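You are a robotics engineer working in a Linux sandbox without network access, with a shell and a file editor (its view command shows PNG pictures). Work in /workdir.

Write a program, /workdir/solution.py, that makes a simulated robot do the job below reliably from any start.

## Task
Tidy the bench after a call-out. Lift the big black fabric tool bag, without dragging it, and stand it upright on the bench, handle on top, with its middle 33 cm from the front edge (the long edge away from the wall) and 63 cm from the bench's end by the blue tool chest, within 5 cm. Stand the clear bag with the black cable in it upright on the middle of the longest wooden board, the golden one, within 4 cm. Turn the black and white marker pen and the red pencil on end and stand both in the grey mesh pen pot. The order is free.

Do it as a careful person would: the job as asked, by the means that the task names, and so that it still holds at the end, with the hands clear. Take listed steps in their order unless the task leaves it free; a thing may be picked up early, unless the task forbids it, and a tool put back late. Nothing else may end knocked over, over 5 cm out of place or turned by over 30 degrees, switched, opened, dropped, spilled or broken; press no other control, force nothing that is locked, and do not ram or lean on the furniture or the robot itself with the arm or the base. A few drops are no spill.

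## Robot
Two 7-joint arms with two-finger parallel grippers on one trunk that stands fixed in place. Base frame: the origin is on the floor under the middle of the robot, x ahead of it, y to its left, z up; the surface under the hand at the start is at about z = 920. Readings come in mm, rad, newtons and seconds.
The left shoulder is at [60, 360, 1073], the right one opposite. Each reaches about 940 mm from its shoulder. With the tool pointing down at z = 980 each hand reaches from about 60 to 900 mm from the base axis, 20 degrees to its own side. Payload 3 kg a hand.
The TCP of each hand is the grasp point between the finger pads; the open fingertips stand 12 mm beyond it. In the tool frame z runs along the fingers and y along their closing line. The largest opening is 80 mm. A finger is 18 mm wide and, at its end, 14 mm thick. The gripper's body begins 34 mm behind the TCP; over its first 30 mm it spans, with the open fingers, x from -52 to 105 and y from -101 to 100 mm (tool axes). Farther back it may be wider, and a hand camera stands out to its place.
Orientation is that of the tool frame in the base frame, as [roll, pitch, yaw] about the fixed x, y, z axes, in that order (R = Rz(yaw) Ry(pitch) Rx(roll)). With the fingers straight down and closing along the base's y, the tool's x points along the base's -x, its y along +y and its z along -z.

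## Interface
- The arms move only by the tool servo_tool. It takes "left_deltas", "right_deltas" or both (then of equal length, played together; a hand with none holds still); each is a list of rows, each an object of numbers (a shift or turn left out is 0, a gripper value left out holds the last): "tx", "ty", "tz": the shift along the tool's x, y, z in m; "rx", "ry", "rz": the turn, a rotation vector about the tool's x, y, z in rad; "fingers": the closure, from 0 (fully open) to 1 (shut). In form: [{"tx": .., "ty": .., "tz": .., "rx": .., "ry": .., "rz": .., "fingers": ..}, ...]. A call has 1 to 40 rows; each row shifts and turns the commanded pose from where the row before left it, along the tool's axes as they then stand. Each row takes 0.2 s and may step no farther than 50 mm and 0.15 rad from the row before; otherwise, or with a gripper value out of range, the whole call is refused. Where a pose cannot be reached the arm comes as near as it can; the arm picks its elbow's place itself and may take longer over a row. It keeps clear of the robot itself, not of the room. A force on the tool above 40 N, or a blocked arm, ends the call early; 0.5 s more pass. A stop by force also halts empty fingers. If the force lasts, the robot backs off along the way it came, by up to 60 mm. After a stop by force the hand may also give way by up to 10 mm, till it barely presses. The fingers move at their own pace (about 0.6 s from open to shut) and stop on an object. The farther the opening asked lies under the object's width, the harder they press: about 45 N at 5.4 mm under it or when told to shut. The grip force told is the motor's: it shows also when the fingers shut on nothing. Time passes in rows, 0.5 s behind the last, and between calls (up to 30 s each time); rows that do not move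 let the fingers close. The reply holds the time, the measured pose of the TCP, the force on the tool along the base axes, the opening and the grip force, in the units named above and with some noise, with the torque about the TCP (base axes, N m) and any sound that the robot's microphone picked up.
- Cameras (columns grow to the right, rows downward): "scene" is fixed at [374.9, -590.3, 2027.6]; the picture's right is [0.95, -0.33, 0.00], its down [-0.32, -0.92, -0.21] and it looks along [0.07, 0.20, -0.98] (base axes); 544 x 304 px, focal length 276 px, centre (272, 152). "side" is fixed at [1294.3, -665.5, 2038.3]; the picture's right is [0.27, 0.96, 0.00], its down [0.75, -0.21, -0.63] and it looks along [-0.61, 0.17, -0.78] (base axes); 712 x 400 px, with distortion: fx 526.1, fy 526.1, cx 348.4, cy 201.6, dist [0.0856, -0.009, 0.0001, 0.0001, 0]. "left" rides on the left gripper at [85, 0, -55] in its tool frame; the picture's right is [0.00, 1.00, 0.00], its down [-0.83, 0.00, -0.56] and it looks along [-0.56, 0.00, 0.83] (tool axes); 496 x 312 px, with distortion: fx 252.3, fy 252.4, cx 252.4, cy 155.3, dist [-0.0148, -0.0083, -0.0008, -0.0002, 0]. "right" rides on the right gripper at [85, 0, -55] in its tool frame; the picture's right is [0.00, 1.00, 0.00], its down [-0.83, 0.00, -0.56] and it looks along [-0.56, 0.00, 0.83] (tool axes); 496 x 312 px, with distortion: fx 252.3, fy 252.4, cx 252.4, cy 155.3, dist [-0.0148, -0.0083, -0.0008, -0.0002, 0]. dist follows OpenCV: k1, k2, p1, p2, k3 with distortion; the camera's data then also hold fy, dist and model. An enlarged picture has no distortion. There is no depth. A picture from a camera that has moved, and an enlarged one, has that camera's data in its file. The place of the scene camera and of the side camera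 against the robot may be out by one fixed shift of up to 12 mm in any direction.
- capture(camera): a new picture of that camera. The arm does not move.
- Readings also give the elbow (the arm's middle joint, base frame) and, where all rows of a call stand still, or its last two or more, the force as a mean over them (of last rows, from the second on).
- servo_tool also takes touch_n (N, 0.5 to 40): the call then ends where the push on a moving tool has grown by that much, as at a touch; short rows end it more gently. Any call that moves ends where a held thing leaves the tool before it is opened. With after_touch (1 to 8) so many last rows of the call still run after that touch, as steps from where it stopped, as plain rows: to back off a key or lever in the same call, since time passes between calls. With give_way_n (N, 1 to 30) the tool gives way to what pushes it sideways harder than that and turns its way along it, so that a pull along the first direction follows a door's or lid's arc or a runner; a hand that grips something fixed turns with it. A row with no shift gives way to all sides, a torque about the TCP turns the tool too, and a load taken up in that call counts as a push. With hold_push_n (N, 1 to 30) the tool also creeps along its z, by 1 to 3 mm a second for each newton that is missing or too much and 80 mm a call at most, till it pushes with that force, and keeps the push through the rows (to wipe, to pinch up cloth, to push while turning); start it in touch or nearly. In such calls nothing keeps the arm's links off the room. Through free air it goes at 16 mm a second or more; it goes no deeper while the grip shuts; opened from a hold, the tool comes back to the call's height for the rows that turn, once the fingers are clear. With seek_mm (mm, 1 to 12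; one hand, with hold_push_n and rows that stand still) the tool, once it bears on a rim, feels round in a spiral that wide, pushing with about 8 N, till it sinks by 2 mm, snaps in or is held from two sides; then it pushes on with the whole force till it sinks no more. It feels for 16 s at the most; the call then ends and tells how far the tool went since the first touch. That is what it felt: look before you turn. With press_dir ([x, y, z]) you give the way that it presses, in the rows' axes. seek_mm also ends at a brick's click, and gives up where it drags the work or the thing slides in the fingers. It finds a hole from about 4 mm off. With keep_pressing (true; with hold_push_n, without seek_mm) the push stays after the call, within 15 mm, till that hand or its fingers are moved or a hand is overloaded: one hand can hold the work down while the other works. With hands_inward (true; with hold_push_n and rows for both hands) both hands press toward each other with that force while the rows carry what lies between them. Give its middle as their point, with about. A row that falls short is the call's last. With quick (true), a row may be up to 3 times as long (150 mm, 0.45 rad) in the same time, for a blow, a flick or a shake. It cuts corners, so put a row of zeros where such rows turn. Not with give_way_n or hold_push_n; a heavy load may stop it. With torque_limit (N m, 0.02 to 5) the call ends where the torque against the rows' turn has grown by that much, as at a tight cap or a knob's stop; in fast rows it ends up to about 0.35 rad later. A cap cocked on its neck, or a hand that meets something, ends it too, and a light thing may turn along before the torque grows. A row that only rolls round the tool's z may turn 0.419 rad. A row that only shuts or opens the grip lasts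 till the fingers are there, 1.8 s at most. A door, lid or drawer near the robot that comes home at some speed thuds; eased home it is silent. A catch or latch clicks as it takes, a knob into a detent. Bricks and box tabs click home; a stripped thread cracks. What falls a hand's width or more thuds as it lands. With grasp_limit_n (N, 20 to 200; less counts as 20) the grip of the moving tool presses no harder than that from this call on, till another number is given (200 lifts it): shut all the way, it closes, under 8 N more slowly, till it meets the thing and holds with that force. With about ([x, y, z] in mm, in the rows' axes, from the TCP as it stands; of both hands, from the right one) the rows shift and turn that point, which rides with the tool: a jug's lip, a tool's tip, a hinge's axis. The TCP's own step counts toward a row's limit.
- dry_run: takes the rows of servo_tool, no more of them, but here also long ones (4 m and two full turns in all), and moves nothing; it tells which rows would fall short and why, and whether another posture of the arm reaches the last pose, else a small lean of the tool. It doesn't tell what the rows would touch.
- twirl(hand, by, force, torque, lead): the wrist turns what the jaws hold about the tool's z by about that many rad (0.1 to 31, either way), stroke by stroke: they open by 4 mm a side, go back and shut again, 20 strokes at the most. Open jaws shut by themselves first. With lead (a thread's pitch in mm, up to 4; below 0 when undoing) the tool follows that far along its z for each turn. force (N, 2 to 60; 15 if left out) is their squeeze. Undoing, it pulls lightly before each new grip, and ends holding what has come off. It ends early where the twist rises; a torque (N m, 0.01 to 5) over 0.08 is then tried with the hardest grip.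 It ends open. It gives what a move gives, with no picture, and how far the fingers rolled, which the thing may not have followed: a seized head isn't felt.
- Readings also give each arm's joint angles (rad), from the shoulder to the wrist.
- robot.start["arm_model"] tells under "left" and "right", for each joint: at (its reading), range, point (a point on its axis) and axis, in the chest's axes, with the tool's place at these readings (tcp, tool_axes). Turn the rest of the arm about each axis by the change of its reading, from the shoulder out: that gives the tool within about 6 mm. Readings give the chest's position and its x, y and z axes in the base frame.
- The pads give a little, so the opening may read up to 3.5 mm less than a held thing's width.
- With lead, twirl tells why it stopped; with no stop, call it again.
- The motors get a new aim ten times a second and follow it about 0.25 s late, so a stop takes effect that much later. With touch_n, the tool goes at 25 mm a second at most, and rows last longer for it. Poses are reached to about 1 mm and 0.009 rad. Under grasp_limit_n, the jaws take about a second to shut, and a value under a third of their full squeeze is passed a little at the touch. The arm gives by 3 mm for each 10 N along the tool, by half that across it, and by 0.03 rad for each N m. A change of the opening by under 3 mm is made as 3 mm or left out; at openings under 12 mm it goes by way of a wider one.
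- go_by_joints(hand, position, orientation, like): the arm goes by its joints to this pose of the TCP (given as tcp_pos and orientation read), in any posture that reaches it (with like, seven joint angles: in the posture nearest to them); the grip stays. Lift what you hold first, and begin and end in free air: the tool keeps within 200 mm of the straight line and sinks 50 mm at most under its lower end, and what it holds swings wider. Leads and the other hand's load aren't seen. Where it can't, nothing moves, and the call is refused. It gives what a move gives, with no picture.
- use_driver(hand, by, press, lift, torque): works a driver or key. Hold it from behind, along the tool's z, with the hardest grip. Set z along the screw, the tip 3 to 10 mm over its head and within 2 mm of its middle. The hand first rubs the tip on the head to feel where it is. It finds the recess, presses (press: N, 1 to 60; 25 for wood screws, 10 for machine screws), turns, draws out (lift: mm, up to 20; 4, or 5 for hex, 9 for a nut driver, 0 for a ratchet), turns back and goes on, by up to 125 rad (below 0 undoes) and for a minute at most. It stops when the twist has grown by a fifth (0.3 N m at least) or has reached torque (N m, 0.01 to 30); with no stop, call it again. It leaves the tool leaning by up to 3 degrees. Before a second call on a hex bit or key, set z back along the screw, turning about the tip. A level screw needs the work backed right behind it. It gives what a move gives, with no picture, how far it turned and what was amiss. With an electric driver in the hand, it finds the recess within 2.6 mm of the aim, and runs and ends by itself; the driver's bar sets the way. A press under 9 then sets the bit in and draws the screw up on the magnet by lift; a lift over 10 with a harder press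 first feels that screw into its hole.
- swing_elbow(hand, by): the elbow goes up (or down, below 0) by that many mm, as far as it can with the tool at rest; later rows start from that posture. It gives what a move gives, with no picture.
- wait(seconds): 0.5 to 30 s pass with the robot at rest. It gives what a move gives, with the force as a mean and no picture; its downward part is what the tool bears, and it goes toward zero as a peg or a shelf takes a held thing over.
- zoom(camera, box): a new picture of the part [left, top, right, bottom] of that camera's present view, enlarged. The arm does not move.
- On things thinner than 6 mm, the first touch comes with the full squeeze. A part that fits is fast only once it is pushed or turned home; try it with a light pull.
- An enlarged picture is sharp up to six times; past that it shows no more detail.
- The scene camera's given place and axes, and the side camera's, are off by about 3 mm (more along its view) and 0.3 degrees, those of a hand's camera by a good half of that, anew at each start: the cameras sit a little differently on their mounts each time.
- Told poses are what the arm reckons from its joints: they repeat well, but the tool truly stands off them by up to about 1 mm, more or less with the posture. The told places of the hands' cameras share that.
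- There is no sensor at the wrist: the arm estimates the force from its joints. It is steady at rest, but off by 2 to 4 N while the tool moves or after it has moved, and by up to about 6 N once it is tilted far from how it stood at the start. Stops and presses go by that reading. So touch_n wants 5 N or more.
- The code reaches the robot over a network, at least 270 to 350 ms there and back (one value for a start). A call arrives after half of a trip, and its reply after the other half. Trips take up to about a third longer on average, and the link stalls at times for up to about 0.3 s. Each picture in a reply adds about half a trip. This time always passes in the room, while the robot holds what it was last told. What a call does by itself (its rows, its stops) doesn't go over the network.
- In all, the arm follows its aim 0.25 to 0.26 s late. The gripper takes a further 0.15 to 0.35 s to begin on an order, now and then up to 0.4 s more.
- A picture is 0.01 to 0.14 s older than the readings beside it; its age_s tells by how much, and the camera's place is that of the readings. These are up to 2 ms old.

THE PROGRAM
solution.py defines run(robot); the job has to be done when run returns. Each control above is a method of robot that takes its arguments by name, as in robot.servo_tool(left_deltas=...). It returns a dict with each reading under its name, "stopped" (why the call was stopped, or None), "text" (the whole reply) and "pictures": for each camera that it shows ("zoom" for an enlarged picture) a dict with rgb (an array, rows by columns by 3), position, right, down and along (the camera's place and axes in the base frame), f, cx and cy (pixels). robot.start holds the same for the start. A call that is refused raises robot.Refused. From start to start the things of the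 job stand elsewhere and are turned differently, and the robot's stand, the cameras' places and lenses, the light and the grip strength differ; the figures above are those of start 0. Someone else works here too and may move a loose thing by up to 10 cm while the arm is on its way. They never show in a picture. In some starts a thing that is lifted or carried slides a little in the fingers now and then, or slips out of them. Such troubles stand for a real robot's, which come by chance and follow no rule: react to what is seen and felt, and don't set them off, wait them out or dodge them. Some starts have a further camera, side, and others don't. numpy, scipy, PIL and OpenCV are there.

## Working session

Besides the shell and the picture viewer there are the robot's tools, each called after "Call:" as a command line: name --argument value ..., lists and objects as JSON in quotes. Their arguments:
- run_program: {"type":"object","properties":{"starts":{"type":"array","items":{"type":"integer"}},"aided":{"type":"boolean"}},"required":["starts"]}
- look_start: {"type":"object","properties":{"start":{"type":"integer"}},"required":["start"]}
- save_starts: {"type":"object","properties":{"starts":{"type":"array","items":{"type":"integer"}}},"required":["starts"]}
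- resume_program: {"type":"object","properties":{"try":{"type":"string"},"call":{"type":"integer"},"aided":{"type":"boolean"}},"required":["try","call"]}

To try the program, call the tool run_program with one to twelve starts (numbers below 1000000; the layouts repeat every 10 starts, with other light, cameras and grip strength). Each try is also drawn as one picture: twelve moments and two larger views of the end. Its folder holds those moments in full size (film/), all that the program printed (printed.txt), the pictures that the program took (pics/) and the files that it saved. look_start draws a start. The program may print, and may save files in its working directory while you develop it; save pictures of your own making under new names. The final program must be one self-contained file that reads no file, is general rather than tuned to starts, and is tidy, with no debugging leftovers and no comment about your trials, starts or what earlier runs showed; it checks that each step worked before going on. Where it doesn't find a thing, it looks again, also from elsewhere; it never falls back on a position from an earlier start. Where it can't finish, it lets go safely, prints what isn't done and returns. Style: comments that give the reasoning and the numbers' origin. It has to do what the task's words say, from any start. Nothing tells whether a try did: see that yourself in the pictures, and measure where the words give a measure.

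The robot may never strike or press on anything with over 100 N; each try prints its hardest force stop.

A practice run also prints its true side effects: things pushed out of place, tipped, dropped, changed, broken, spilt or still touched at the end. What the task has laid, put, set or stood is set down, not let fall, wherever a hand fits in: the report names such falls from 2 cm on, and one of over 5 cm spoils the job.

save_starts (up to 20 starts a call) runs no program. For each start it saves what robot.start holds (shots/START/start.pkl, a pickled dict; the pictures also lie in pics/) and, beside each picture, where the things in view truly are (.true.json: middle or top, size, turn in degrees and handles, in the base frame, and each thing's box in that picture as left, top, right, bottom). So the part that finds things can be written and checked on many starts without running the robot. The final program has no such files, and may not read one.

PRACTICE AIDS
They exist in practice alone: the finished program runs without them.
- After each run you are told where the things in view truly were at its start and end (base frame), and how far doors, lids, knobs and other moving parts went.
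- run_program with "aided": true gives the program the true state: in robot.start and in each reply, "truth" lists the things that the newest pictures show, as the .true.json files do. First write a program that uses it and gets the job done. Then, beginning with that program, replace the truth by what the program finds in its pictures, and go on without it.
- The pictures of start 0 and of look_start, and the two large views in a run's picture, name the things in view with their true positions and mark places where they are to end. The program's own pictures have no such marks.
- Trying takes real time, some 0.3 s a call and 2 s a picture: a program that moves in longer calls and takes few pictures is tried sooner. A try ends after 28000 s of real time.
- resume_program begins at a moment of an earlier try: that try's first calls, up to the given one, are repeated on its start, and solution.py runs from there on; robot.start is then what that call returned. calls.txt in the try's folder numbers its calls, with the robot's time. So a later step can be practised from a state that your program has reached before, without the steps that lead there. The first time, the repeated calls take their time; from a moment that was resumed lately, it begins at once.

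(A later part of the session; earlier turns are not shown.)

```bash
cd /workdir; cat src/20_arm.py src/30_motion.py
```

```text
def hand_balls(opening):
    """Balls (x, y, z, radius; tool frame) that cover the hand, as measured in its pictures."""
    balls = [(0, y, z, 22) for y in range(-81, 82, 27) for z in (-54, -78, -100)]   # palm
    balls += [(-36, 0, -62, 27), (93, 0, -66, 23), (55, 0, -85, 14)]               # box, camera, stalk
    balls += [(0, y, -128, 28) for y in (-65, 65)] + [(0, 0, z, 48) for z in (-140, -190, -245)]
    balls += [(0, side * (opening / 2 + 15), -22, 13) for side in (-1, 1)]          # fingers
    balls += [(0, side * (opening / 2 + 7), 2, 11) for side in (-1, 1)]
    return np.array(balls, float)


class Arm:
    """One arm's kinematics from robot.start["arm_model"]; every method takes many postures at once."""

    LINK_RADII = np.array([70, 70, 68, 68, 68, 65, 62, 55, 55], float)
    LEAST_BEND = 0.62      # the arm is stretched straight at an elbow reading of 0.47 rad

    def __init__(self, model, chest):
        self.at = np.array(model["at"])
        self.low, self.high = np.array(model["range"]).T
        self.low[3] = self.LEAST_BEND - 0.05
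        self.points = carried(chest, model["point"])
        self.axes = unit(model["axis"]) @ chest[:3, :3].T
        x, _, z = np.array(model["tool_axes"]) @ chest[:3, :3].T
        self.tool = pose(carried(chest, [model["tcp"]])[0], z, x)
        self.shoulder = self.points[0]
        self.column = Block(level(self.shoulder), 0.0, (0, 0), self.shoulder[2] + 40, 85)
        self.skews = np.cross(np.eye(3), self.axes[:, None, :])
        # Seeds for the inverse: the start posture with the shoulder, upper arm and wrist turned about.
        random = np.random.default_rng(0)
        self.seeds = self.at + random.uniform(-1, 1, (8, 7)) * [1.0, 0.3, 1.3, 0.3, 1.3, 0.5, 0.0]
        self.seeds[:, 6] = (self.low[6] + self.high[6]) / 2 + np.resize([-1.7, 1.7], 8)

    def forward(self, q):
        """The joints' points and axes, and the tool's frame."""
        spin, shift = np.tile(np.eye(3), (len(q), 1, 1)), np.zeros((len(q), 3))
        points, axes = np.empty((2, len(q), 7, 3))
        for joint, skew in enumerate(self.skews):
            points[:, joint] = spin @ self.points[joint] + shift
            axes[:, joint] = spin @ self.axes[joint]
            angle = (q[:, joint] - self.at[joint])[:, None, None]
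            spin = spin @ (np.eye(3) + np.sin(angle) * skew + (1 - np.cos(angle)) * (skew @ skew))
            shift = points[:, joint] - spin @ self.points[joint]
        tool = np.tile(np.eye(4), (len(q), 1, 1))
        tool[:, :3] = spin @ self.tool[:3]
        tool[:, :3, 3] += shift
        return points, axes, tool

    def solve(self, q, goals, rounds, centring=0.0):
        """Damped least squares from q towards the goal frames: the postures, and which got there."""
        scale = 300.0       # mm of shift that weigh as much as one rad of turn
        for done in range(rounds + 1):
            points, axes, tool = self.forward(q)
            spin = (tool[:, :3, :3] @ turn_between(tool, goals)[..., None])[..., 0]
            error = np.hstack([(goals - tool)[:, :3, 3] / scale, spin])
            if done == rounds:
                return q, np.linalg.norm(error, axis=1) < 0.006
            jacobian = np.concatenate([np.cross(axes, tool[:, None, :3, 3] - points) / scale, axes], 2)
            off_centre = (2 * q - self.low - self.high) / (self.high - self.low)
            drift = -centring * off_centre ** 3 * (done < rounds - 4)
            missing = error - np.einsum("nji,nj->ni", jacobian, drift)
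            square = np.swapaxes(jacobian, 1, 2) @ jacobian + 1e-3 * np.eye(6)
            step = drift + (jacobian @ np.linalg.solve(square, missing[..., None]))[..., 0]
            step /= np.maximum(np.abs(step).max(1, keepdims=True) / 0.5, 1)
            q = np.clip(q + step, self.low, self.high)

    def slack(self, q):
        """How far the joint that is nearest to its stop can still turn."""
        return np.minimum(q - self.low, self.high - q).min(-1)

    def links(self, q):
        """The centres of balls (LINK_RADII) that cover the arm from shoulder to wrist, and the tool's frame."""
        points, axes, tool = self.forward(q)
        shoulder, upper, elbow, wrist = (points[:, joint] for joint in (1, 2, 3, 4))
        forearm = wrist - elbow
        centres = [shoulder, (shoulder + upper) / 2, elbow + 40 * axes[:, 3], elbow - 40 * axes[:, 3],
                   elbow + forearm * 0.35, elbow + forearm * 0.7, wrist,
                   wrist + 65 * axes[:, 5], wrist - 65 * axes[:, 5]]
        return np.stack(centres, 1), tool
class Trouble(Exception):
    """A step did not go as planned; the message says what was seen or felt."""


class NoWay(Trouble):
    """A step cannot be begun as things are, so it is no use trying it again at once."""


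class Caught(Exception):
    """A hand cannot get free, so the arms must not move on."""


@dataclass
class Plan:
    hand: str
    frames: np.ndarray      # the tool's key frames, in their order
    first: np.ndarray       # the postures at the first and the last of them
    last: np.ndarray
    merit: float            # 1 with ample room and joint travel, less for all that is tight or costly
    detail: object = None


def other_hand(hand):
    return HANDS[1 - HANDS.index(hand)]


class Body:
    """Plans and makes the arms' moves. One arm works at a time, while the other is parked."""

    CRUISE = BENCH_Z + 260      # an empty hand travels above the tallest thing, wherever that may have been put

    def __init__(self, robot, layout):
        self.robot, self.layout = robot, layout
        self.readings = robot.start
        x, _, z = np.array(robot.start["chest axes"])
        chest = pose(robot.start["chest position"], z, x)
        self.arms = {hand: Arm(robot.start["arm_model"][hand], chest) for hand in HANDS}
        self.load = {hand: np.empty((0, 4)) for hand in HANDS}     # balls round what a hand holds
        self.parking = {hand: self.posture(hand) for hand in HANDS}
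        self.parked = set()
        self.holding = False

    def frame(self, hand):
        frame = np.eye(4)
        frame[:3, :3] = Rotation.from_euler("xyz", self.readings[f"{hand}_orientation"]).as_matrix()
        frame[:3, 3] = self.readings[f"{hand}_tcp_pos"]
        return frame

    def posture(self, hand):
        return np.array(self.readings[f"{hand}_joint angles"], float)

    def opening(self, hand):
        return self.readings[f"{hand}_width"]

    def force(self, hand):
        return np.array(self.readings[f"{hand}_force"], float)

    # ---- planning

    def room(self, hand, q, blocks, balls, other_posture):
        """The least room (mm) that the arm and these balls on its tool have at the postures q."""
        arm = self.arms[hand]
        links, tool = arm.links(q)
        on_tool = carried(tool, balls[:, :3])
        centres = np.concatenate([links[:, 2:], on_tool], 1)
        radii = np.concatenate([Arm.LINK_RADII[2:], balls[:, 3]])
        # The links keep a hand's width above the bench, for the low clutter that is not modelled.
        room = np.minimum(clearance(centres, radii, blocks),
                          (links[:, 2:, 2] - Arm.LINK_RADII[2:]).min(1) - BENCH_Z - 60)
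        trunk = [each.column for each in self.arms.values()] + [Block(POLE, 0.0, (0, 0), 3000, 30)]
        room = np.minimum(room, clearance(centres, radii, trunk))
        own = np.linalg.norm(on_tool[:, :, None] - links[:, None, :4], axis=-1)
        room = np.minimum(room, (own - balls[:, 3, None] - Arm.LINK_RADII[:4]).min((1, 2)))
        other_links, other_tool = self.arms[other_hand(hand)].links(other_posture[None])
        # Two big balls are enough for the idle hand.
        idle = np.vstack([other_links[0], carried(other_tool[0], [(0, 0, -60), (0, 0, -200)])])
        idle_radii = np.append(Arm.LINK_RADII, [125, 80])
        apart = np.linalg.norm(centres[:, :, None] - idle, axis=-1) - radii[:, None] - idle_radii
        return np.minimum(room, apart.min((1, 2)) - 20)

    def plans(self, hand, options, blocks, opening, good=0.75):
        """Plans, best first, for options of (cost, key frames, detail).

        Each option is tried from several postures and followed the way the servo would, with the least
        joint motion. Cheap options come first, and the search ends once a plan has the merit good.
        """
        if not options:
            return []
        arm, balls = self.arms[hand], hand_balls(opening)
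        keys = np.array([option[1] for option in options], float)
        centres = carried(keys, balls[:, :3])
        # The robot may hold a hand as far as 70 mm off the other arm's shoulder.
        crowding = 1 - clearance(centres, balls[:, 3], [self.arms[other_hand(hand)].column]).min(1) / 70
        costs = np.array([option[0] for option in options]) + 0.5 * np.maximum(crowding, 0)
        usable = np.flatnonzero((np.linalg.norm(keys[..., :3, 3] - arm.shoulder, axis=-1).max(1) < 945)
                                & (clearance(centres, balls[:, 3], blocks).min(1) > 3))
        usable = usable[np.argsort(costs[usable], kind="stable")]
        seeds = np.vstack([self.posture(hand), arm.seeds])
        found = []
        for begin in range(0, len(usable), 48):
            index = np.repeat(usable[begin:begin + 48], len(seeds))
            if found and found[0].merit > min(good, 0.9 - costs[index[0]]):
                break
            q, alive = arm.solve(np.resize(seeds, (len(index), 7)), keys[index, 0], 30, centring=0.2)
            path = [keys[usable[begin:begin + 48], 0]]
            for key in np.swapaxes(keys[usable[begin:begin + 48], 1:], 0, 1):
                path += between(path[-1], key, 45, 0.25)
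            first, ease, which = q.copy(), np.ones(len(q)), np.arange(len(q))
            for frames in path:
                which, q = which[alive], q[alive]
                if not len(which):
                    break
                before = q
                q, alive = arm.solve(q, frames[which // len(seeds)], 3)
                room, slack = self.room(hand, q, blocks, balls, self.parking[other_hand(hand)]), arm.slack(q)
                alive &= (room > 3) & (slack > 0.04) & (np.abs(q - before).max(1) < 0.6)
                ease[which] = np.minimum(ease[which], np.minimum(room / 25, slack / 0.3))
            for at, last in zip(which[alive[:len(which)]], q[alive[:len(which)]]):
                merit = ease[at] - costs[index[at]] - 0.015 * np.linalg.norm(first[at] - self.posture(hand))
                found.append(Plan(hand, keys[index[at]], first[at], last, merit, options[index[at]][2]))
            found.sort(key=lambda plan: -plan.merit)
        return found

    def route(self, hand, goal, blocks, cruise):
        """Postures that lead to the goal by straight lines in joint space, or None."""
        arm, start, other = self.arms[hand], self.posture(hand), self.posture(other_hand(hand))
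        balls = np.vstack([hand_balls(FULL_OPENING), self.load[hand]])
        ends = self.room(hand, np.array([start, goal]), blocks, balls, other) - 2

        def clear(stops):
            q = np.vstack([np.linspace(a, b, int(np.abs(b - a).max() / 0.05) + 2) for a, b in zip(stops, stops[1:])])
            # Away from its ends a way keeps 45 mm of room; near them it needs only the room that they have.
            needed = np.minimum(ends[0] + 40 * np.abs(q - start).max(1) ** 2,
                                ends[1] + 40 * np.abs(q - goal).max(1) ** 2)
            # From a low end it climbs to the cruising height at 45 degrees or more.
            tools = arm.forward(q)[2]
            lowest = (carried(tools, balls[:, :3])[..., 2] - balls[:, 3]).min(1)
            slopes = [lowest[end] - 20 + np.linalg.norm((tools - tools[end])[:, :2, 3], axis=1) for end in (0, -1)]
            return (np.all(lowest >= np.minimum(np.minimum(*slopes), cruise))
                    and np.all(self.room(hand, q, blocks, balls, other) >= np.minimum(needed, 45)))

        if clear([start, goal]):
            return [goal]
        for rise in (80, 160, 260):
            raised = shifted(arm.forward(np.array([start, goal]))[2], rise * UP)
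            high = arm.solve(np.array([start, goal]), raised, 12)[0]
            for stops in ([high[0], goal], [high[1], goal], [high[0], high[1], goal]):
                if clear([start] + stops):
                    return stops
        random = np.random.default_rng(0)
        vias = np.clip((start + goal) / 2 + random.normal(0, 0.6, (300, 7)), arm.low + 0.1, arm.high - 0.1)
        vias = vias[self.room(hand, vias, blocks, balls, other) > 80]
        for via in sorted(vias, key=lambda q: np.linalg.norm(q - start) + np.linalg.norm(q - goal))[:60]:
            for stops in ([via, goal], [high[0], via, high[1], goal]):
                if clear([start] + stops):
                    return stops
        return None

    # ---- moving

    def call(self, control, **arguments):
        """Runs a control that moves, keeps its readings and returns why it stopped early, if it did."""
        try:
            self.readings = getattr(self.robot, control)(**arguments)
        except self.robot.Refused as refusal:
            return f"refused: {refusal}"
        stopped = self.readings["stopped"]
        if self.holding and stopped and "left the tool" in stopped:
            self.holding = False
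            raise Trouble("it has slipped out of the fingers")
        return stopped

    def travel(self, hand, goal):
        """Goes to a posture through free air, high up if it can; returns whether there was a way."""
        # What a hand holds is carried low, so that it has not far to fall.
        for cruise in (BENCH_Z,) if len(self.load[hand]) else (self.CRUISE, BENCH_Z):
            stops = self.route(hand, goal, self.layout.blocks(floor=30 if len(self.load[hand]) else 100), cruise)
            if stops is not None:
                break
        else:
            return False
        self.parked.discard(hand)
        for stop in stops:
            # Short legs keep the robot's own way close to the line that was checked.
            legs = int(np.abs(stop - self.posture(hand)).max() / 1.0) + 1
            for q in np.linspace(self.posture(hand), stop, legs + 1)[1:]:
                self.leg(hand, q)
        return True

    def leg(self, hand, q, halvings=2):
        """A move by the joints; where the robot refuses it, in halves, and at last by the servo."""
        frame = self.arms[hand].forward(q[None])[2][0]
        stopped = self.call("go_by_joints", hand=hand, position=frame[:3, 3].tolist(), like=q.tolist(),
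                            orientation=Rotation.from_matrix(frame[:3, :3]).as_euler("xyz").tolist())
        if stopped and not stopped.startswith("refused"):
            raise Trouble(stopped)
        if stopped and halvings:
            self.leg(hand, (self.posture(hand) + q) / 2, halvings - 1)
            self.leg(hand, q, halvings - 1)
        elif stopped:
            self.glide(hand, [frame])

    def park(self, hand):
        if hand not in self.parked and not self.travel(hand, self.parking[hand]):
            raise Trouble(f"the {hand} arm has no clear way back")
        self.parked.add(hand)

    def begin(self, plans):
        """Goes to the start of the best of these plans that the robot can follow; returns that plan, or None."""
        for _ in range(12):
            if not plans:
                break
            plan, *plans = plans
            self.park(other_hand(plan.hand))
            if self.travel(plan.hand, plan.first) and self.reaches(plan.hand, plan.frames):
                return plan
            plans = [other for other in plans if other.hand != plan.hand or np.abs(other.first - plan.first).max() > 0.5
                     or not np.allclose(other.frames, plan.frames)]
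        return None

    def reaches(self, hand, frames):
        """Asks the robot whether it can take the tool through these frames."""
        if len(frames) == 1:
            return True
        rows = self.rows(hand, frames, 120, 0.5)[:40]
        return "fall short" not in self.robot.dry_run(**{f"{hand}_deltas": rows})["text"]

    def rows(self, hand, frames, step, turn):
        """The servo's rows for straight lines through the frames, at most step mm and turn rad each."""
        path = [self.frame(hand)]
        for frame in frames:
            path += between(path[-1], frame, step, turn)
        rows = []
        for a, b in zip(path, path[1:]):
            shift = a[:3, :3].T @ (b - a)[:3, 3] / 1000
            rows.append(dict(zip(("tx", "ty", "tz", "rx", "ry", "rz"), [*shift.tolist(), *turn_between(a, b).tolist()])))
        return rows

    def feel(self, hand, frames, step=25.0, turn=0.1, **options):
        """Moves through the frames; returns why it stopped early, if it did."""
        rows = self.rows(hand, frames, step, turn)
        for begin in range(0, len(rows), 40):
            stopped = self.call("servo_tool", **{f"{hand}_deltas": rows[begin:begin + 40]}, **options)
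            if stopped:
                return stopped
        return None

    def glide(self, hand, frames, step=25.0, turn=0.1, **options):
        """Like feel, for a move that has to get to its end."""
        stopped = self.feel(hand, frames, step, turn, **options)
        if stopped:
            raise Trouble(stopped)
        missed = np.linalg.norm((self.frame(hand) - frames[-1])[:3, 3])
        if missed > 12 or np.linalg.norm(turn_between(self.frame(hand), frames[-1])) > 0.1:
            raise Trouble(f"the {hand} arm fell short by {missed:.0f} mm")

    def grip(self, hand, opening, **options):
        """Drives the fingers to this opening, or on to what is between them; returns the opening then."""
        closure = float(np.clip(1 - opening / FULL_OPENING, 0, 1))
        self.call("servo_tool", **{f"{hand}_deltas": [{"fingers": closure}]}, **options)
        return self.opening(hand)

    def weigh(self, hand):
        """The weight that the hand bears (N), read at rest."""
        self.call("wait", seconds=0.6)
        return -self.force(hand)[2]
```

```bash
cd /workdir; cat src/60_plans.py src/65_views.py
```

```text
class Layout:
    """What is known of the bench and the things on it."""

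    def __init__(self):
        self.bench = None
        self.places = {}        # bag, pouch, board, pot, and the pens that lie on the bench
        self.potted = {}        # the pens that stand in the pot: (foot, top)

    def put(self, name, place):
        """Gives a thing a new place; the pot takes the pens in it along."""
        if name == "pot" and name in self.places:
            shift = place.foot - self.places[name].foot
            self.potted = {pen: (low + shift, top + shift) for pen, (low, top) in self.potted.items()}
        self.places[name] = place

    def ground(self, name, point):
        """The point on the bench, or on the board, that the named thing would stand on there."""
        on_board = name != "board" and "board" in self.places and self.blocks_of(
            "board", self.places["board"])[0].distance(level(point) + BENCH_Z * UP) < 0
        return level(point) + (BENCH_Z + BOARD_HEIGHT * on_board) * UP

    def blocks(self, without=(), floor=-20.0):
        """The room that is taken. The bench counts as floor mm high: more to keep over unknown clutter."""
        blocks = [Block(np.zeros(3), 0.0, (5000, 5000), BENCH_Z + floor)]
        if self.bench:
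            # Bottles and tins stand along the wall, the tallest 280 mm high.
            blocks.append(Block(self.bench.point(1750, 0), bearing(self.bench.inward), (1000, 3000), BENCH_Z + 290))
        for name, place in self.places.items():
            if name not in without:
                blocks += self.blocks_of(name, place)
        return blocks

    def blocks_of(self, name, place):
        foot, yaw, z = place.foot, place.yaw, place.foot[2]
        if name == "bag":
            # It narrows towards the top.
            return [Block(foot, yaw, BAG_HALF, z + 130), Block(foot, yaw, (125, 105), z + BAG_BODY_HEIGHT),
                    Block(foot, yaw, (90, 65), z + BAG_HEIGHT)]
        if name == "pouch":
            return [Block(foot, yaw, POUCH_HALF, z + POUCH_HEIGHT)]
        if name == "board":
            return [Block(foot, yaw, BOARD_HALF, z + BOARD_HEIGHT)]
        if name == "pot":
            blocks = [Block(foot, 0.0, (0, 0), z + POT_HEIGHT, POT_RADIUS)]
            for low, top in self.potted.values():
                blocks += [Block(point, 0.0, (0, 0), point[2] + 3, 10) for point in np.linspace(low, top, 8)[5:]]
            return blocks
        length, radius = PENS[name]
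        return [Block(foot, yaw, (length / 2, radius), z + 2 * radius)]


def box_points(half, heights):
    """Points at most 30 mm apart all over a footprint, at each of these heights."""
    xs, ys = (np.linspace(-size, size, int(size / 15) + 2) for size in half)
    return np.array(list(product(xs, ys, heights)))


def swept_room(frames, points, blocks):
    """The least room that points of a carried thing have while its frame goes through these frames."""
    path = [frames[0]]
    for frame in frames[1:]:
        path += between(path[-1], frame, 20, 0.15)
    return float(clearance(carried(np.array(path), points), 0.0, blocks).min())


def best_of_hands(body, options, blocks, opening):
    return sorted((plan for hand in HANDS for plan in body.plans(hand, options(hand), blocks, opening)),
                  key=lambda plan: -plan.merit)


BAG_CLEARANCE = 24.0        # the lowest edge is carried this high: over the boards, and no higher
BAG_OPENING = 44.0          # room for the handle, with the inner finger clear of the zip
BAG_ADVANCE = 54.0          # as it is set down, it rolls this far towards its handle's side


def bag_path(place, goal, grasp, detour):
    """The key frames of the tool and of the bag, from its place to the goal, given the grasp in the bag's frame.

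    Pulled straight up, the bag would swing under its handle and so be dragged. The hand therefore
    rises inward and tips with it, such that the bag's middle goes straight up.
    """
    tipping = [turned(np.eye(4), [1, 0, 0], angle, BAG_MIDDLE) for angle in np.linspace(0, BAG_HANG, 4)]
    tipping = [shifted(tip, -carried(tip, [BAG_PIVOT])[0, 2] * UP) for tip in tipping]
    hanging = shifted(tipping[-1], BAG_CLEARANCE * UP)
    landing = Place(goal.foot - BAG_ADVANCE * goal.frame[:3, 1], goal.yaw)
    midway = upright((place.foot + landing.foot) / 2 + detour, (place.yaw + goal.yaw) / 2)
    bag = ([place.frame @ tip for tip in tipping] + [frame @ hanging for frame in (place.frame, midway, landing.frame)]
           + [landing.frame @ tipping[-1], goal.frame])
    tool = [frame @ grasp for frame in bag]
    hover = shifted(tool[0], -80 * tool[0][:3, 2])
    away = shifted(tool[-1], -70 * tool[-1][:3, 2])
    return [hover] + tool + [away], bag


def bag_plans(body, layout):
    place, bench = layout.places["bag"], layout.bench
    tall = [block for block in layout.blocks(without=["bag"]) if block.top > BENCH_Z + BAG_CLEARANCE]
    flat = [block for name in ("board", *PENS) if name in layout.places
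            for block in layout.blocks_of(name, layout.places[name])]
    outline = np.vstack([box_points(BAG_HALF, [0]), box_points((125, 105), [130])])
    begins_with = min(swept_room([place.frame], outline, tall), 25)
    square = place.yaw + wrap(bearing(bench.inward) - place.yaw, np.pi / 2)
    carries = []
    # At the goal a pale board lies 30 mm behind the bag, and a brush touches its corner. So it is stood
    # square to the bench, 16 mm forward and 16 mm away from the end: half of what the task allows.
    for quarters, swerve in product((0, 1, -1, 2, -2), (0, 70)):
        goal = Place(bench.point(BAG_FROM_FRONT - 16, BAG_FROM_END + 16), square + quarters * np.pi / 2)
        detour = -swerve * bench.inward
        room = swept_room(bag_path(place, goal, np.eye(4), detour)[1], outline, tall)
        footing = float(clearance(carried(goal.frame, box_points(BAG_HALF, [0])), 0.0, flat))
        if room > min(begins_with - 3, 8) and footing > 0:
            carries.append((0.15 * abs(quarters) + swerve / 700 + max(begins_with - room, 0) / 40, goal, detour))
    options = []
    # The fingers come down square to the handle's flats; the hand may lean along the bar for more reach.
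    for lean, side, (cost, goal, detour) in product((0, 15, -15, 30, -30), (1, -1), carries):
        grasp = turned(pose(HANDLE, -UP, np.array([side, 0.0, 0.0])), [0, 1, 0], np.radians(lean), HANDLE)
        options.append((cost + abs(lean) / 200, bag_path(place, goal, grasp, detour)[0], goal))
    return best_of_hands(body, lambda hand: options, layout.blocks(without=["bag"], floor=150), BAG_OPENING)


POUCH_CLEARANCE = 30.0      # above the bench, and so 12 mm above the board


def pouch_path(place, goal, grasp, detour):
    """The tool's key frames for taking the pouch from its place to the goal, given the grasp in its frame."""
    height = BENCH_Z + POUCH_CLEARANCE + detour[2]
    midway = upright((place.foot + goal.foot) / 2 + detour, (place.yaw + goal.yaw) / 2)
    pouch = [place.frame] + [shifted(frame, (height - frame[2, 3]) * UP)
                             for frame in (place.frame, midway, goal.frame)] + [goal.frame]
    tool = [frame @ grasp for frame in pouch]
    # The last look is taken from above, along the pouch's width.
    out = heading(place.yaw) * np.sign(grasp[0, 0])
    hover = pose(place.foot + (POUCH_HEIGHT + 85) * UP + 45 * out, -UP - 0.2 * out, out)
    near = shifted(tool[0], -35 / abs(grasp[2, 2]) * tool[0][:3, 2])
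    away = shifted(tool[-1], -90 * tool[-1][:3, 2])
    return [hover, near] + tool + [away], pouch


def pouch_grasp(lean, side):
    """A grasp across the pouch's thickness; with lean > 0 the hand leans over to its camera's side.

    On a wedge only the pads' lowest points bear, and the pouch can swing about them: so they
    are put right above its middle.
    """
    pinch = POUCH_PINCH_HEIGHT * UP
    grasp = pose(pinch + PAD_REACH * UP - [side * np.sign(lean) * PAD_HALF_WIDTH, 0, 0], -UP, np.array([side, 0.0, 0.0]))
    return turned(grasp, [0, side, 0], lean, pinch)


def pouch_plans(body, layout):
    place, board = layout.places["pouch"], layout.places["board"]
    tall = [block for block in layout.blocks(without=["pouch", "board"]) if block.top > BENCH_Z + POUCH_CLEARANCE]
    outline = box_points(POUCH_HALF, [0, 120])
    begins_with = min(swept_room([place.frame], outline, tall), 30)
    aside = np.cross(UP, unit(level(board.foot - place.foot) + 1e-6))
    detours = [(0.0, np.zeros(3)), (0.08, 70 * aside), (0.08, -70 * aside), (0.15, 140 * aside), (0.15, -140 * aside),
               (0.35, (POT_HEIGHT - 5) * UP)]

    def options(hand):
        found = []
        homeward = unit(level(body.arms[hand].shoulder - board.foot))
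        for short, turn in product((0, 15), np.radians(np.arange(-160, 161, 20))):
            goal = Place(board.foot + BOARD_HEIGHT * UP + short * homeward, place.yaw + turn)
            for way_cost, detour in detours:
                midway = (place.foot + goal.foot) / 2 + detour
                room = swept_room(pouch_path(place, goal, pouch_grasp(0.0, 1), detour)[1], outline, tall)
                if room > min(begins_with - 3, 20) and layout.bench.depth(midway) > 70:
                    break
            else:
                continue
            for lean, side in product((0, 15, 25, 35, 42, -15, -25), (1, -1)):
                grasp = pouch_grasp(np.radians(lean), side)
                cost = way_cost + short / 100 + abs(turn) / 30 + (lean / 70) ** 2 + 0.05 * (lean < 0)
                found.append((cost, pouch_path(place, goal, grasp, detour)[0], (goal, grasp)))
        return found

    return best_of_hands(body, options, layout.blocks(without=["pouch"], floor=120), FULL_OPENING)


PEN_OPENING = {"marker": 44.0, "pencil": 34.0}
PEN_WIDTH = {"marker": (13.0, 22.0), "pencil": (3.5, 10.0)}     # what the opening may read on it
PEN_OVERHANG = {"marker": 21.0, "pencil": 28.0}     # beyond the pads; the fingers then stay above the pot's rim
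PEN_LEAN = np.radians(10)                           # a pen is stood leaning away from the hand
# Cost, slant (degrees) and side of the grasps; any more slant would put the hand's body on the bench.
PEN_GRASPS = [(0.0, 35, 1), (0.15, 22, 1), (0.2, 45, 1), (0.3, 20, -1), (0.35, 10, 1), (0.35, 8, -1), (0.45, -5, -1)]


def pen_grasp(name, slant, side, farther):
    """A grasp near the pen's -x end, in the frame of the lying pen, with the pads' corners 1 mm off the bench.

    The hand leans over that end by slant, so that it comes to the pot from above once the pen is on end.
    Its camera is over the pen (side 1) or beyond the end (side -1).
    """
    height = PAD_REACH * np.cos(slant) + PAD_HALF_WIDTH * abs(np.sin(slant)) + 1.0
    return pose(np.array([PEN_OVERHANG[name] + farther - PENS[name][0] / 2, 0.0, height]),
                np.array([np.sin(slant), 0, -np.cos(slant)]), np.array([side, 0.0, 0.0]))


def pen_pick_path(place, grasp):
    tool = place.frame @ grasp
    return [shifted(tool, 150 * UP), tool, shifted(tool, 150 * UP)]


def pen_stand_path(name, pot, grasp, yaw, spot, side):
    """The tool's key frames for standing the held pen in the pot with its foot at spot, leaning towards yaw."""
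    length, radius = PENS[name]
    ahead = heading(yaw)
    pen = pose(pot.foot + POT_FLOOR * UP + spot, -ahead * np.cos(PEN_LEAN) + UP * np.sin(PEN_LEAN), -UP)
    tool = pen @ shifted(grasp, [-length / 2, 0, -radius])
    above = shifted(tool, (POT_HEIGHT + 50) * UP)
    # The pot is looked at from one side, for the held pen hides the middle of the picture.
    back = -np.sign(grasp[0, 0]) * ahead
    look = pose(pot.foot + (POT_HEIGHT + length + 55) * UP + 45 * back + side * np.cross(UP, ahead), -UP, back)
    away = shifted(tool, -60 * tool[:3, 2])
    return [look, above, tool, away, shifted(away, 110 * UP)]


def pen_spot(name, layout, yaw):
    """Where in the pot the pen's foot goes, and the room that the pen has on its way down there."""
    ahead, radius = heading(yaw), PENS[name][1]
    lean = (POT_HEIGHT - POT_FLOOR) * np.tan(PEN_LEAN)
    spots = np.array([(x, y, 0.0) for x, y in product(np.arange(-24, 25, 3.0), repeat=2)])
    # It comes straight down, so it takes up a strip from its foot to where it will pass the rim.
    strips = spots[:, None] + np.linspace(0, lean, 4)[:, None] * ahead
    room = (POT_RADIUS - 3 - radius - np.linalg.norm(strips, axis=-1)).min(1)
    for other, (low, top) in layout.potted.items():
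        shadow = level(np.linspace(low, top, 20) - layout.places["pot"].foot)
        apart = np.linalg.norm(strips[:, :, None] - shadow, axis=-1).min((1, 2))
        room = np.minimum(room, apart - radius - PENS[other][1] + 4)
    return spots[np.argmax(room)], room.max()


def pen_stand_plans(body, layout, name, hand, grasp):
    pot, balls = layout.blocks_of("pot", layout.places["pot"]), hand_balls(PEN_OPENING[name])
    options = []
    for yaw in np.radians(np.arange(0, 360, 15)):
        spot, room = pen_spot(name, layout, yaw)
        for side in (75, -75):
            frames = pen_stand_path(name, layout.places["pot"], grasp, yaw, spot, side)
            if clearance(carried(frames[2], balls[:, :3]), balls[:, 3], pot[:1]) > 2:
                options.append((max(14 - room, 0) / 30, frames, None))
    # The hand is meant to come near the pot's rim, so the pot counts as lower when plans are rated.
    for block in pot:
        block.top -= 18
    return body.plans(hand, options, layout.blocks(without=[name, "pot"], floor=50) + pot, PEN_OPENING[name])


def pen_plans(body, layout, name):
    """Plans for picking up a pen, each with a grasp that also lets that hand stand it in the pot."""
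    lying = layout.places[name]
    options = []
    # The pencil is long enough to be held farther from its end.
    for end, (cost, slant, side), farther in product((0, 1), PEN_GRASPS, (0, 25) if name == "pencil" else (0,)):
        grasp = pen_grasp(name, np.radians(slant), side, farther)
        options.append((cost + farther / 200, pen_pick_path(Place(lying.foot, lying.yaw + end * np.pi), grasp), (end, grasp)))
    picks = [plan for hand in HANDS for plan in
             body.plans(hand, options, layout.blocks(without=[name], floor=-22), PEN_OPENING[name])]
    plans, stands = [], {}
    for plan in sorted(picks, key=lambda plan: -plan.merit):
        key = plan.hand, plan.detail[1].tobytes()
        if key not in stands:
            if len(stands) >= 3 and any(plan.merit < better.merit + 0.1 for better in plans):
                continue
            stands[key] = pen_stand_plans(body, layout, name, plan.hand, plan.detail[1])
        merits = [stand.merit - 0.03 * np.linalg.norm(stand.first - plan.last) for stand in stands[key]]
        if merits:
            plan.merit -= max(0.9 - max(merits), 0)
            plans.append(plan)
    return sorted(plans, key=lambda plan: -plan.merit)
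def camera_pose(target, side, tilt, distance, spin=0.0):
    """The tool's frame when its camera looks at the target from the bearing side, tilt off the vertical.

    With no spin the fingers point as steeply down as they can; spin turns the picture about its middle.
    """
    along = -np.cos(tilt) * UP - np.sin(tilt) * heading(side)
    down = np.sin(tilt) * UP - np.cos(tilt) * heading(side)
    frame = pose(np.zeros(3), np.cos(CAMERA_SLANT) * along - np.sin(CAMERA_SLANT) * down, -along)
    frame = turned(frame, along, spin, np.zeros(3))
    return shifted(frame, target - distance * along - frame[:3, :3] @ CAMERA_IN_TOOL)


def view_plans(body, layout, name, target, sides, tilt, distance):
    """Plans for looking at the named thing from one of these sides; flatter and from farther off if need be."""
    hiding = [block for block in layout.blocks(without=[name]) if block.top > BENCH_Z + 50]
    options = []
    for side, (flatter, farther) in product(sides, ((0, 1), (-0.25, 1), (0.2, 1.3), (0.4, 1.7))):
        sight = np.cos(tilt + flatter) * UP + np.sin(tilt + flatter) * heading(side)
        # What stands in the line of sight, before the thing or behind it, takes away from its outline.
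        line = target + np.linspace((BENCH_Z - target[2]) / sight[2], distance, 20)[:, None] * sight
        cost = max(60 - clearance(line, 0.0, hiding), 0) / 200 + abs(flatter) / 2 + (farther - 1) / 2
        options += [(cost + abs(spin) / 15, [camera_pose(target, side, tilt + flatter, distance * farther, spin)], side)
                    for spin in np.radians([0, 60, -60, 120, -120, 180])]
    plans = best_of_hands(body, lambda hand: options, layout.blocks(floor=BAG_HEIGHT), FULL_OPENING)
    # The arm that is out is preferred, for a change of arms takes time.
    return sorted(plans, key=lambda plan: 0.1 * (plan.hand in body.parked) - plan.merit)


def fan_plans(body, hand, outward):
    """Plans for an overview from 530 mm above the bench, turned outward from straight ahead by this angle."""
    yaw = outward if hand == "left" else -outward
    target = level(body.arms[hand].shoulder) + 560 * heading(yaw) + BENCH_Z * UP
    options = [(0.0, [camera_pose(target, yaw + np.pi, np.radians(24), 580)], None)]
    return body.plans(hand, options, [], FULL_OPENING)
```

```bash
cd /workdir; cat src/68_eyes.py src/40_pictures.py
```

```text
class Eyes:
    """Finds the bench and the things on it, and keeps the layout up to date."""

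    def __init__(self, body, layout):
        self.body, self.layout = body, layout
        self.cameras = list(body.robot.start["pictures"])
        self.overview = []      # views of all the bench; they are dropped when something has moved

    def picture(self, camera):
        picture = self.body.robot.capture(camera=camera)["pictures"][camera]
        return View(picture, self.body.opening(camera) if camera in HANDS else None)

    def unhidden(self, name, views):
        """The views without what the other tall things take up in them."""
        hulls = []
        for other, place in self.layout.places.items():
            if other != name and other in ("bag", "pouch", "pot"):
                corners = LOOKS[other].corners
                hulls.append(carried(place.frame, corners + 0.15 * (corners - corners.mean(0))))
        return [view.without(hulls) for view in views]

    def look_at(self, name, target, count, tilt, distance, sides=np.radians(np.arange(0, 360, 30))):
        """Up to count views of the target, from sides that lie well apart."""
        views = []
        while len(views) < count:
            plan = self.body.begin(view_plans(self.body, self.layout, name, target, sides, np.radians(tilt), distance))
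            if plan is None:
                break
            views.append(self.picture(plan.hand))
            sides = [side for side in sides if abs(wrap(side - plan.detail)) > 1.0]
        return views

    def survey(self):
        """Takes a new overview: by all cameras while the arms are parked, and then a fan of views by each hand."""
        for hand in sorted(HANDS, key=lambda hand: -abs(self.body.frame(hand)[1, 3])):
            self.body.parking[hand] = fan_plans(self.body, hand, np.radians(75))[0].first
            self.body.park(hand)
        self.overview = [self.picture(camera) for camera in self.cameras]
        for hand, outward in product(HANDS, np.radians([25, -25])):
            if self.body.begin(fan_plans(self.body, hand, outward)):
                self.overview.append(self.picture(hand))

    def sweep(self):
        """Adds views from right above the work area to the overview, for what hides behind the bag."""
        for from_end, from_front in product((450, 750, 1050, 1350), (150, 500)):
            self.overview += self.look_at(None, self.layout.bench.point(from_front, from_end), 1, 15, 480)

    def find_bench(self):
        """Measures the front edge and the end. The bag is the thing to start from: big, and black on the wood."""
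        self.survey()
        in_reach = Block(np.array([620.0, 0.0, BENCH_Z]), 0.0, (500, 1100), BENCH_Z + BAG_HEIGHT)
        for bag in search(LOOKS["bag"], self.overview, in_reach):
            self.layout.places["bag"] = bag
            bench, agreed = front_edge(self.unhidden(None, self.overview), bag.foot)
            if agreed > 0.2:
                break
        else:
            raise Trouble("the bench's front edge is not to be seen")
        for looks in range(4):
            bench, agreed = bench_end([view for view in self.unhidden(None, self.overview) if view.on_hand], bench)
            if agreed > 0.4 and looks:
                self.layout.bench = bench
                return
            # A close look at the corner; where none was seen, farther and farther to the left.
            from_end = 60 if agreed > 0.4 else -bench.corner @ bench.along - 500 - 300 * looks
            self.overview += self.look_at(None, bench.point(150, from_end), 1, 25, 520, [bearing(bench.along)])
        raise Trouble("the bench's end is not to be seen")

    def examine(self, name, guess, extra=0):
        """Looks closely at the guess; if the thing is there, it goes into the layout, and the views are returned."""
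        look = LOOKS[name]
        count, tilt, distance = look.close
        middle = guess.foot + look.corners[:, 2].max() / 2 * UP
        views = self.look_at(name, middle, count + extra, tilt, distance)
        if self.overview:
            self.overview += views
        views = self.unhidden(name, views)
        for fit in search(look, views, guess.surroundings)[:1] if views else []:
            ground = self.layout.ground(name, fit.foot)
            if ground[2] != fit.foot[2]:
                fit = best_turn(look, Place(ground, fit.yaw), views)
            if fit.score >= look.enough:
                self.layout.put(name, fit)
                return views
        return None

    def find(self, name, extra=0):
        """Places a thing by close looks: where it was last, or else at the likeliest places in ever more views."""
        if name in self.layout.places:
            # It may have been moved between two of the views, so a second set is taken.
            for more in (extra, 1):
                views = self.examine(name, self.layout.places[name], more)
                if views:
                    return views
            del self.layout.places[name]
            self.overview = []
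        for more_views in (None if self.overview else self.survey, self.sweep):
            if more_views:
                more_views()
            for guess in search(LOOKS[name], self.unhidden(name, self.overview), self.layout.bench.work_area):
                views = self.examine(name, guess, extra)
                if views:
                    return views
        self.overview = []
        raise NoWay(f"the {name} is not to be seen")

    def find_in_pot(self, name):
        """Looks into the pot, from more sides if need be; returns whether this pen stands in it."""
        for extra in (0, 2):
            views = self.find("pot", extra)
            ends, agreed = pen_in_pot(name, self.layout.places["pot"], views)
            if agreed > 0.2:
                self.layout.potted[name] = ends
                return True
        self.layout.potted.pop(name, None)
        return False

    def locate(self, name):
        """Brings a thing's entry in the layout up to date. A pen may lie on the bench or stand in the pot."""
        if name in self.layout.potted and self.find_in_pot(name):
            return
        try:
            self.find(name)
        except NoWay:
            if name not in PENS or not self.find_in_pot(name):
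                raise

    def glance(self, hand, name):
        """Where one picture shows a thing, at or near its known place; None if it does not show it."""
        look, last = LOOKS[name], self.layout.places[name]
        held = [centre + side * radius * way for *centre, radius in self.body.load[hand]
                for side, way in product((1, -1), np.eye(3))]
        views = self.unhidden(name, [self.picture(hand).without([carried(self.body.frame(hand), held)] if held else [])])
        seen = refined(look, last, views, 4)
        for other in search(look, views, last.surroundings):
            if gap(other.foot, seen.foot) > 12 and other.score > max(seen.score + 0.04, look.enough):
                seen = other
        # The hand hides a part of it, so less is asked of a thing that is where it was.
        return seen if seen.score >= 0.7 * look.enough else None
class View:
    """A picture with its camera, turned into maps of the colours that tell the things from the bench.

    The maps are logarithms of ratios, so a step in them does not depend on exposure or colour cast.
    What is hidden or outside the picture reads NaN.
    """

    def __init__(self, picture, opening=None):
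        self.position = np.array(picture["position"], float)
        self.axes = np.array([picture[name] for name in ("right", "down", "along")], float)
        self.focus = np.array([picture["f"], picture.get("fy", picture["f"])], float)
        self.centre = np.array([picture["cx"], picture["cy"]], float) - 0.5
        self.distortion = (0, 0) if picture.get("dist") is None else picture["dist"]
        self.on_hand = opening is not None
        red, green, blue = cv2.split(cv2.GaussianBlur(np.asarray(picture["rgb"], np.float32), (0, 0), 0.7))
        # Wood is much redder than blue; black, grey and white things and the floor are not.
        wood = np.maximum(red - 0.7 * blue, 0)
        grey = -np.log(wood / max(np.percentile(wood, 92), 40) + 0.25)
        red, green, blue = (np.log(channel + 15) for channel in (red, green, blue))
        # Film and mesh take the yellow out of the wood behind them, even where that is overexposed.
        gold = 2 * green - red - blue
        self.maps = dict(grey=grey, gold=gold, veil=grey - 2 * gold, red=red - green - gold, white=blue, black=-green)
        self.hidden = np.zeros_like(red)
        if self.on_hand:
            # The fingers reach up to 0.28 focal lengths under the middle; their pads are 105 mm away.
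            rows, columns = np.indices(red.shape)
            self.hidden[(rows > self.centre[1] + 0.28 * self.focus[1])
                        & (np.abs(columns - self.centre[0]) > (opening / 2 - 4) / 105 * self.focus[0])] = np.nan

    def project(self, points):
        """The pixels of points (..., 3), and their depths."""
        local = (np.asarray(points, float) - self.position) @ self.axes.T
        depth = np.maximum(local[..., 2], 20.0)
        ray = local[..., :2] / depth[..., None]
        square = np.minimum((ray ** 2).sum(-1, keepdims=True), 2.0)
        ray = ray * (1 + self.distortion[0] * square + self.distortion[1] * square ** 2)
        return (ray * self.focus + self.centre).astype(np.float32), depth

    def read(self, colour, pixels):
        """A map's values at pixels (rows, columns, 2)."""
        pixels = pixels.astype(np.float32)
        return cv2.remap(self.maps[colour], pixels, None, cv2.INTER_LINEAR) + cv2.remap(
            self.hidden, pixels, None, cv2.INTER_LINEAR, borderValue=np.nan)

    def without(self, point_sets):
        """This view with all that is behind the convex hulls of these sets of points hidden."""
        view = copy(self)
        view.hidden = self.hidden.copy()
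        for points in point_sets:
            pixels, depth = self.project(points)
            if np.any(depth > 20):
                cv2.fillConvexPoly(view.hidden, cv2.convexHull(pixels[depth > 20].round().astype(np.int32)), np.nan)
        return view


def outline(pixels, count):
    """Evenly spaced points on the convex hulls of sets of pixels (sets, pixels, 2), and the outward normals."""
    sets = np.arange(len(pixels))[:, None]
    ways = heading(np.linspace(0, 2 * np.pi, 41))[:, :2].astype(np.float32)
    corners = pixels[sets, np.argmax(ways @ np.swapaxes(pixels, 1, 2), 2)]
    sides = np.diff(corners, axis=1)
    lengths = np.linalg.norm(sides, axis=2) + 1e-4
    ends = np.cumsum(lengths, 1)
    runs = ends[:, -1:] * ((np.arange(count, dtype=np.float32) + 0.5) / count)
    side = (runs[:, :, None] > ends[:, None, :-1]).sum(2)
    tangents = sides[sets, side] / lengths[sets, side, None]
    points = corners[sets, side + 1] - tangents * (ends[sets, side] - runs)[..., None]
    return points, tangents[..., ::-1] * np.float32([1, -1])


@dataclass
class Part:
    """A convex piece of a thing, which stands out from what is round it by a step in a colour map."""
    corners: np.ndarray
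    colour: str
    step: float
    depth: float = 12.0     # it may be probed this far in from its outline
    evenness: float = 0.0


def agreement(parts, frames, views, band, count=48):
    """How much of the parts' outlines the views show, -1 to 1, for a thing at each of these frames.

    The colours are compared up to band mm to each side of an outline: a wide band finds a thing
    from afar, a narrow one places it exactly. What no view sees counts neither for nor against.
    """
    total, seen = np.zeros((2, len(frames)))
    for part in parts:
        corners = carried(frames, part.corners)
        for view in views:
            pixels, depths = view.project(corners)
            inside = (np.abs(pixels - view.centre) < view.centre).all(2).any(1) & (depths.min(1) > 20)
            if not inside.any():
                continue
            points, normals = outline(pixels[inside], count)
            scale = (view.focus[0] / depths[inside].mean(1))[:, None, None]     # pixels to the mm
            inward, outward = (normals * np.maximum(reach * scale, 1.5) for reach in (min(band, part.depth), band))
            steps = sum(view.read(part.colour, points - share * inward) - view.read(part.colour, points + share * outward)
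                        for share in (0.35, 1.0)) / 2
            known, shown = np.isfinite(steps), np.nan_to_num(np.tanh(steps / part.step))
            # The edge of some bigger thing fits one side only; so what is not shown all round is taken off.
            uneven = known * (shown - shown.sum(1, keepdims=True) / np.maximum(known.sum(1, keepdims=True), 1))
            one_sided = np.linalg.norm((uneven[..., None] * normals).sum(1), axis=1)
            weight = np.minimum(scale[:, 0, 0], 1.0) / (count * len(parts))
            total[inside] += weight * (shown.sum(1) - part.evenness * one_sided)
            seen[inside] += weight * known.sum(1)
    return total / (seen + 0.2)
```

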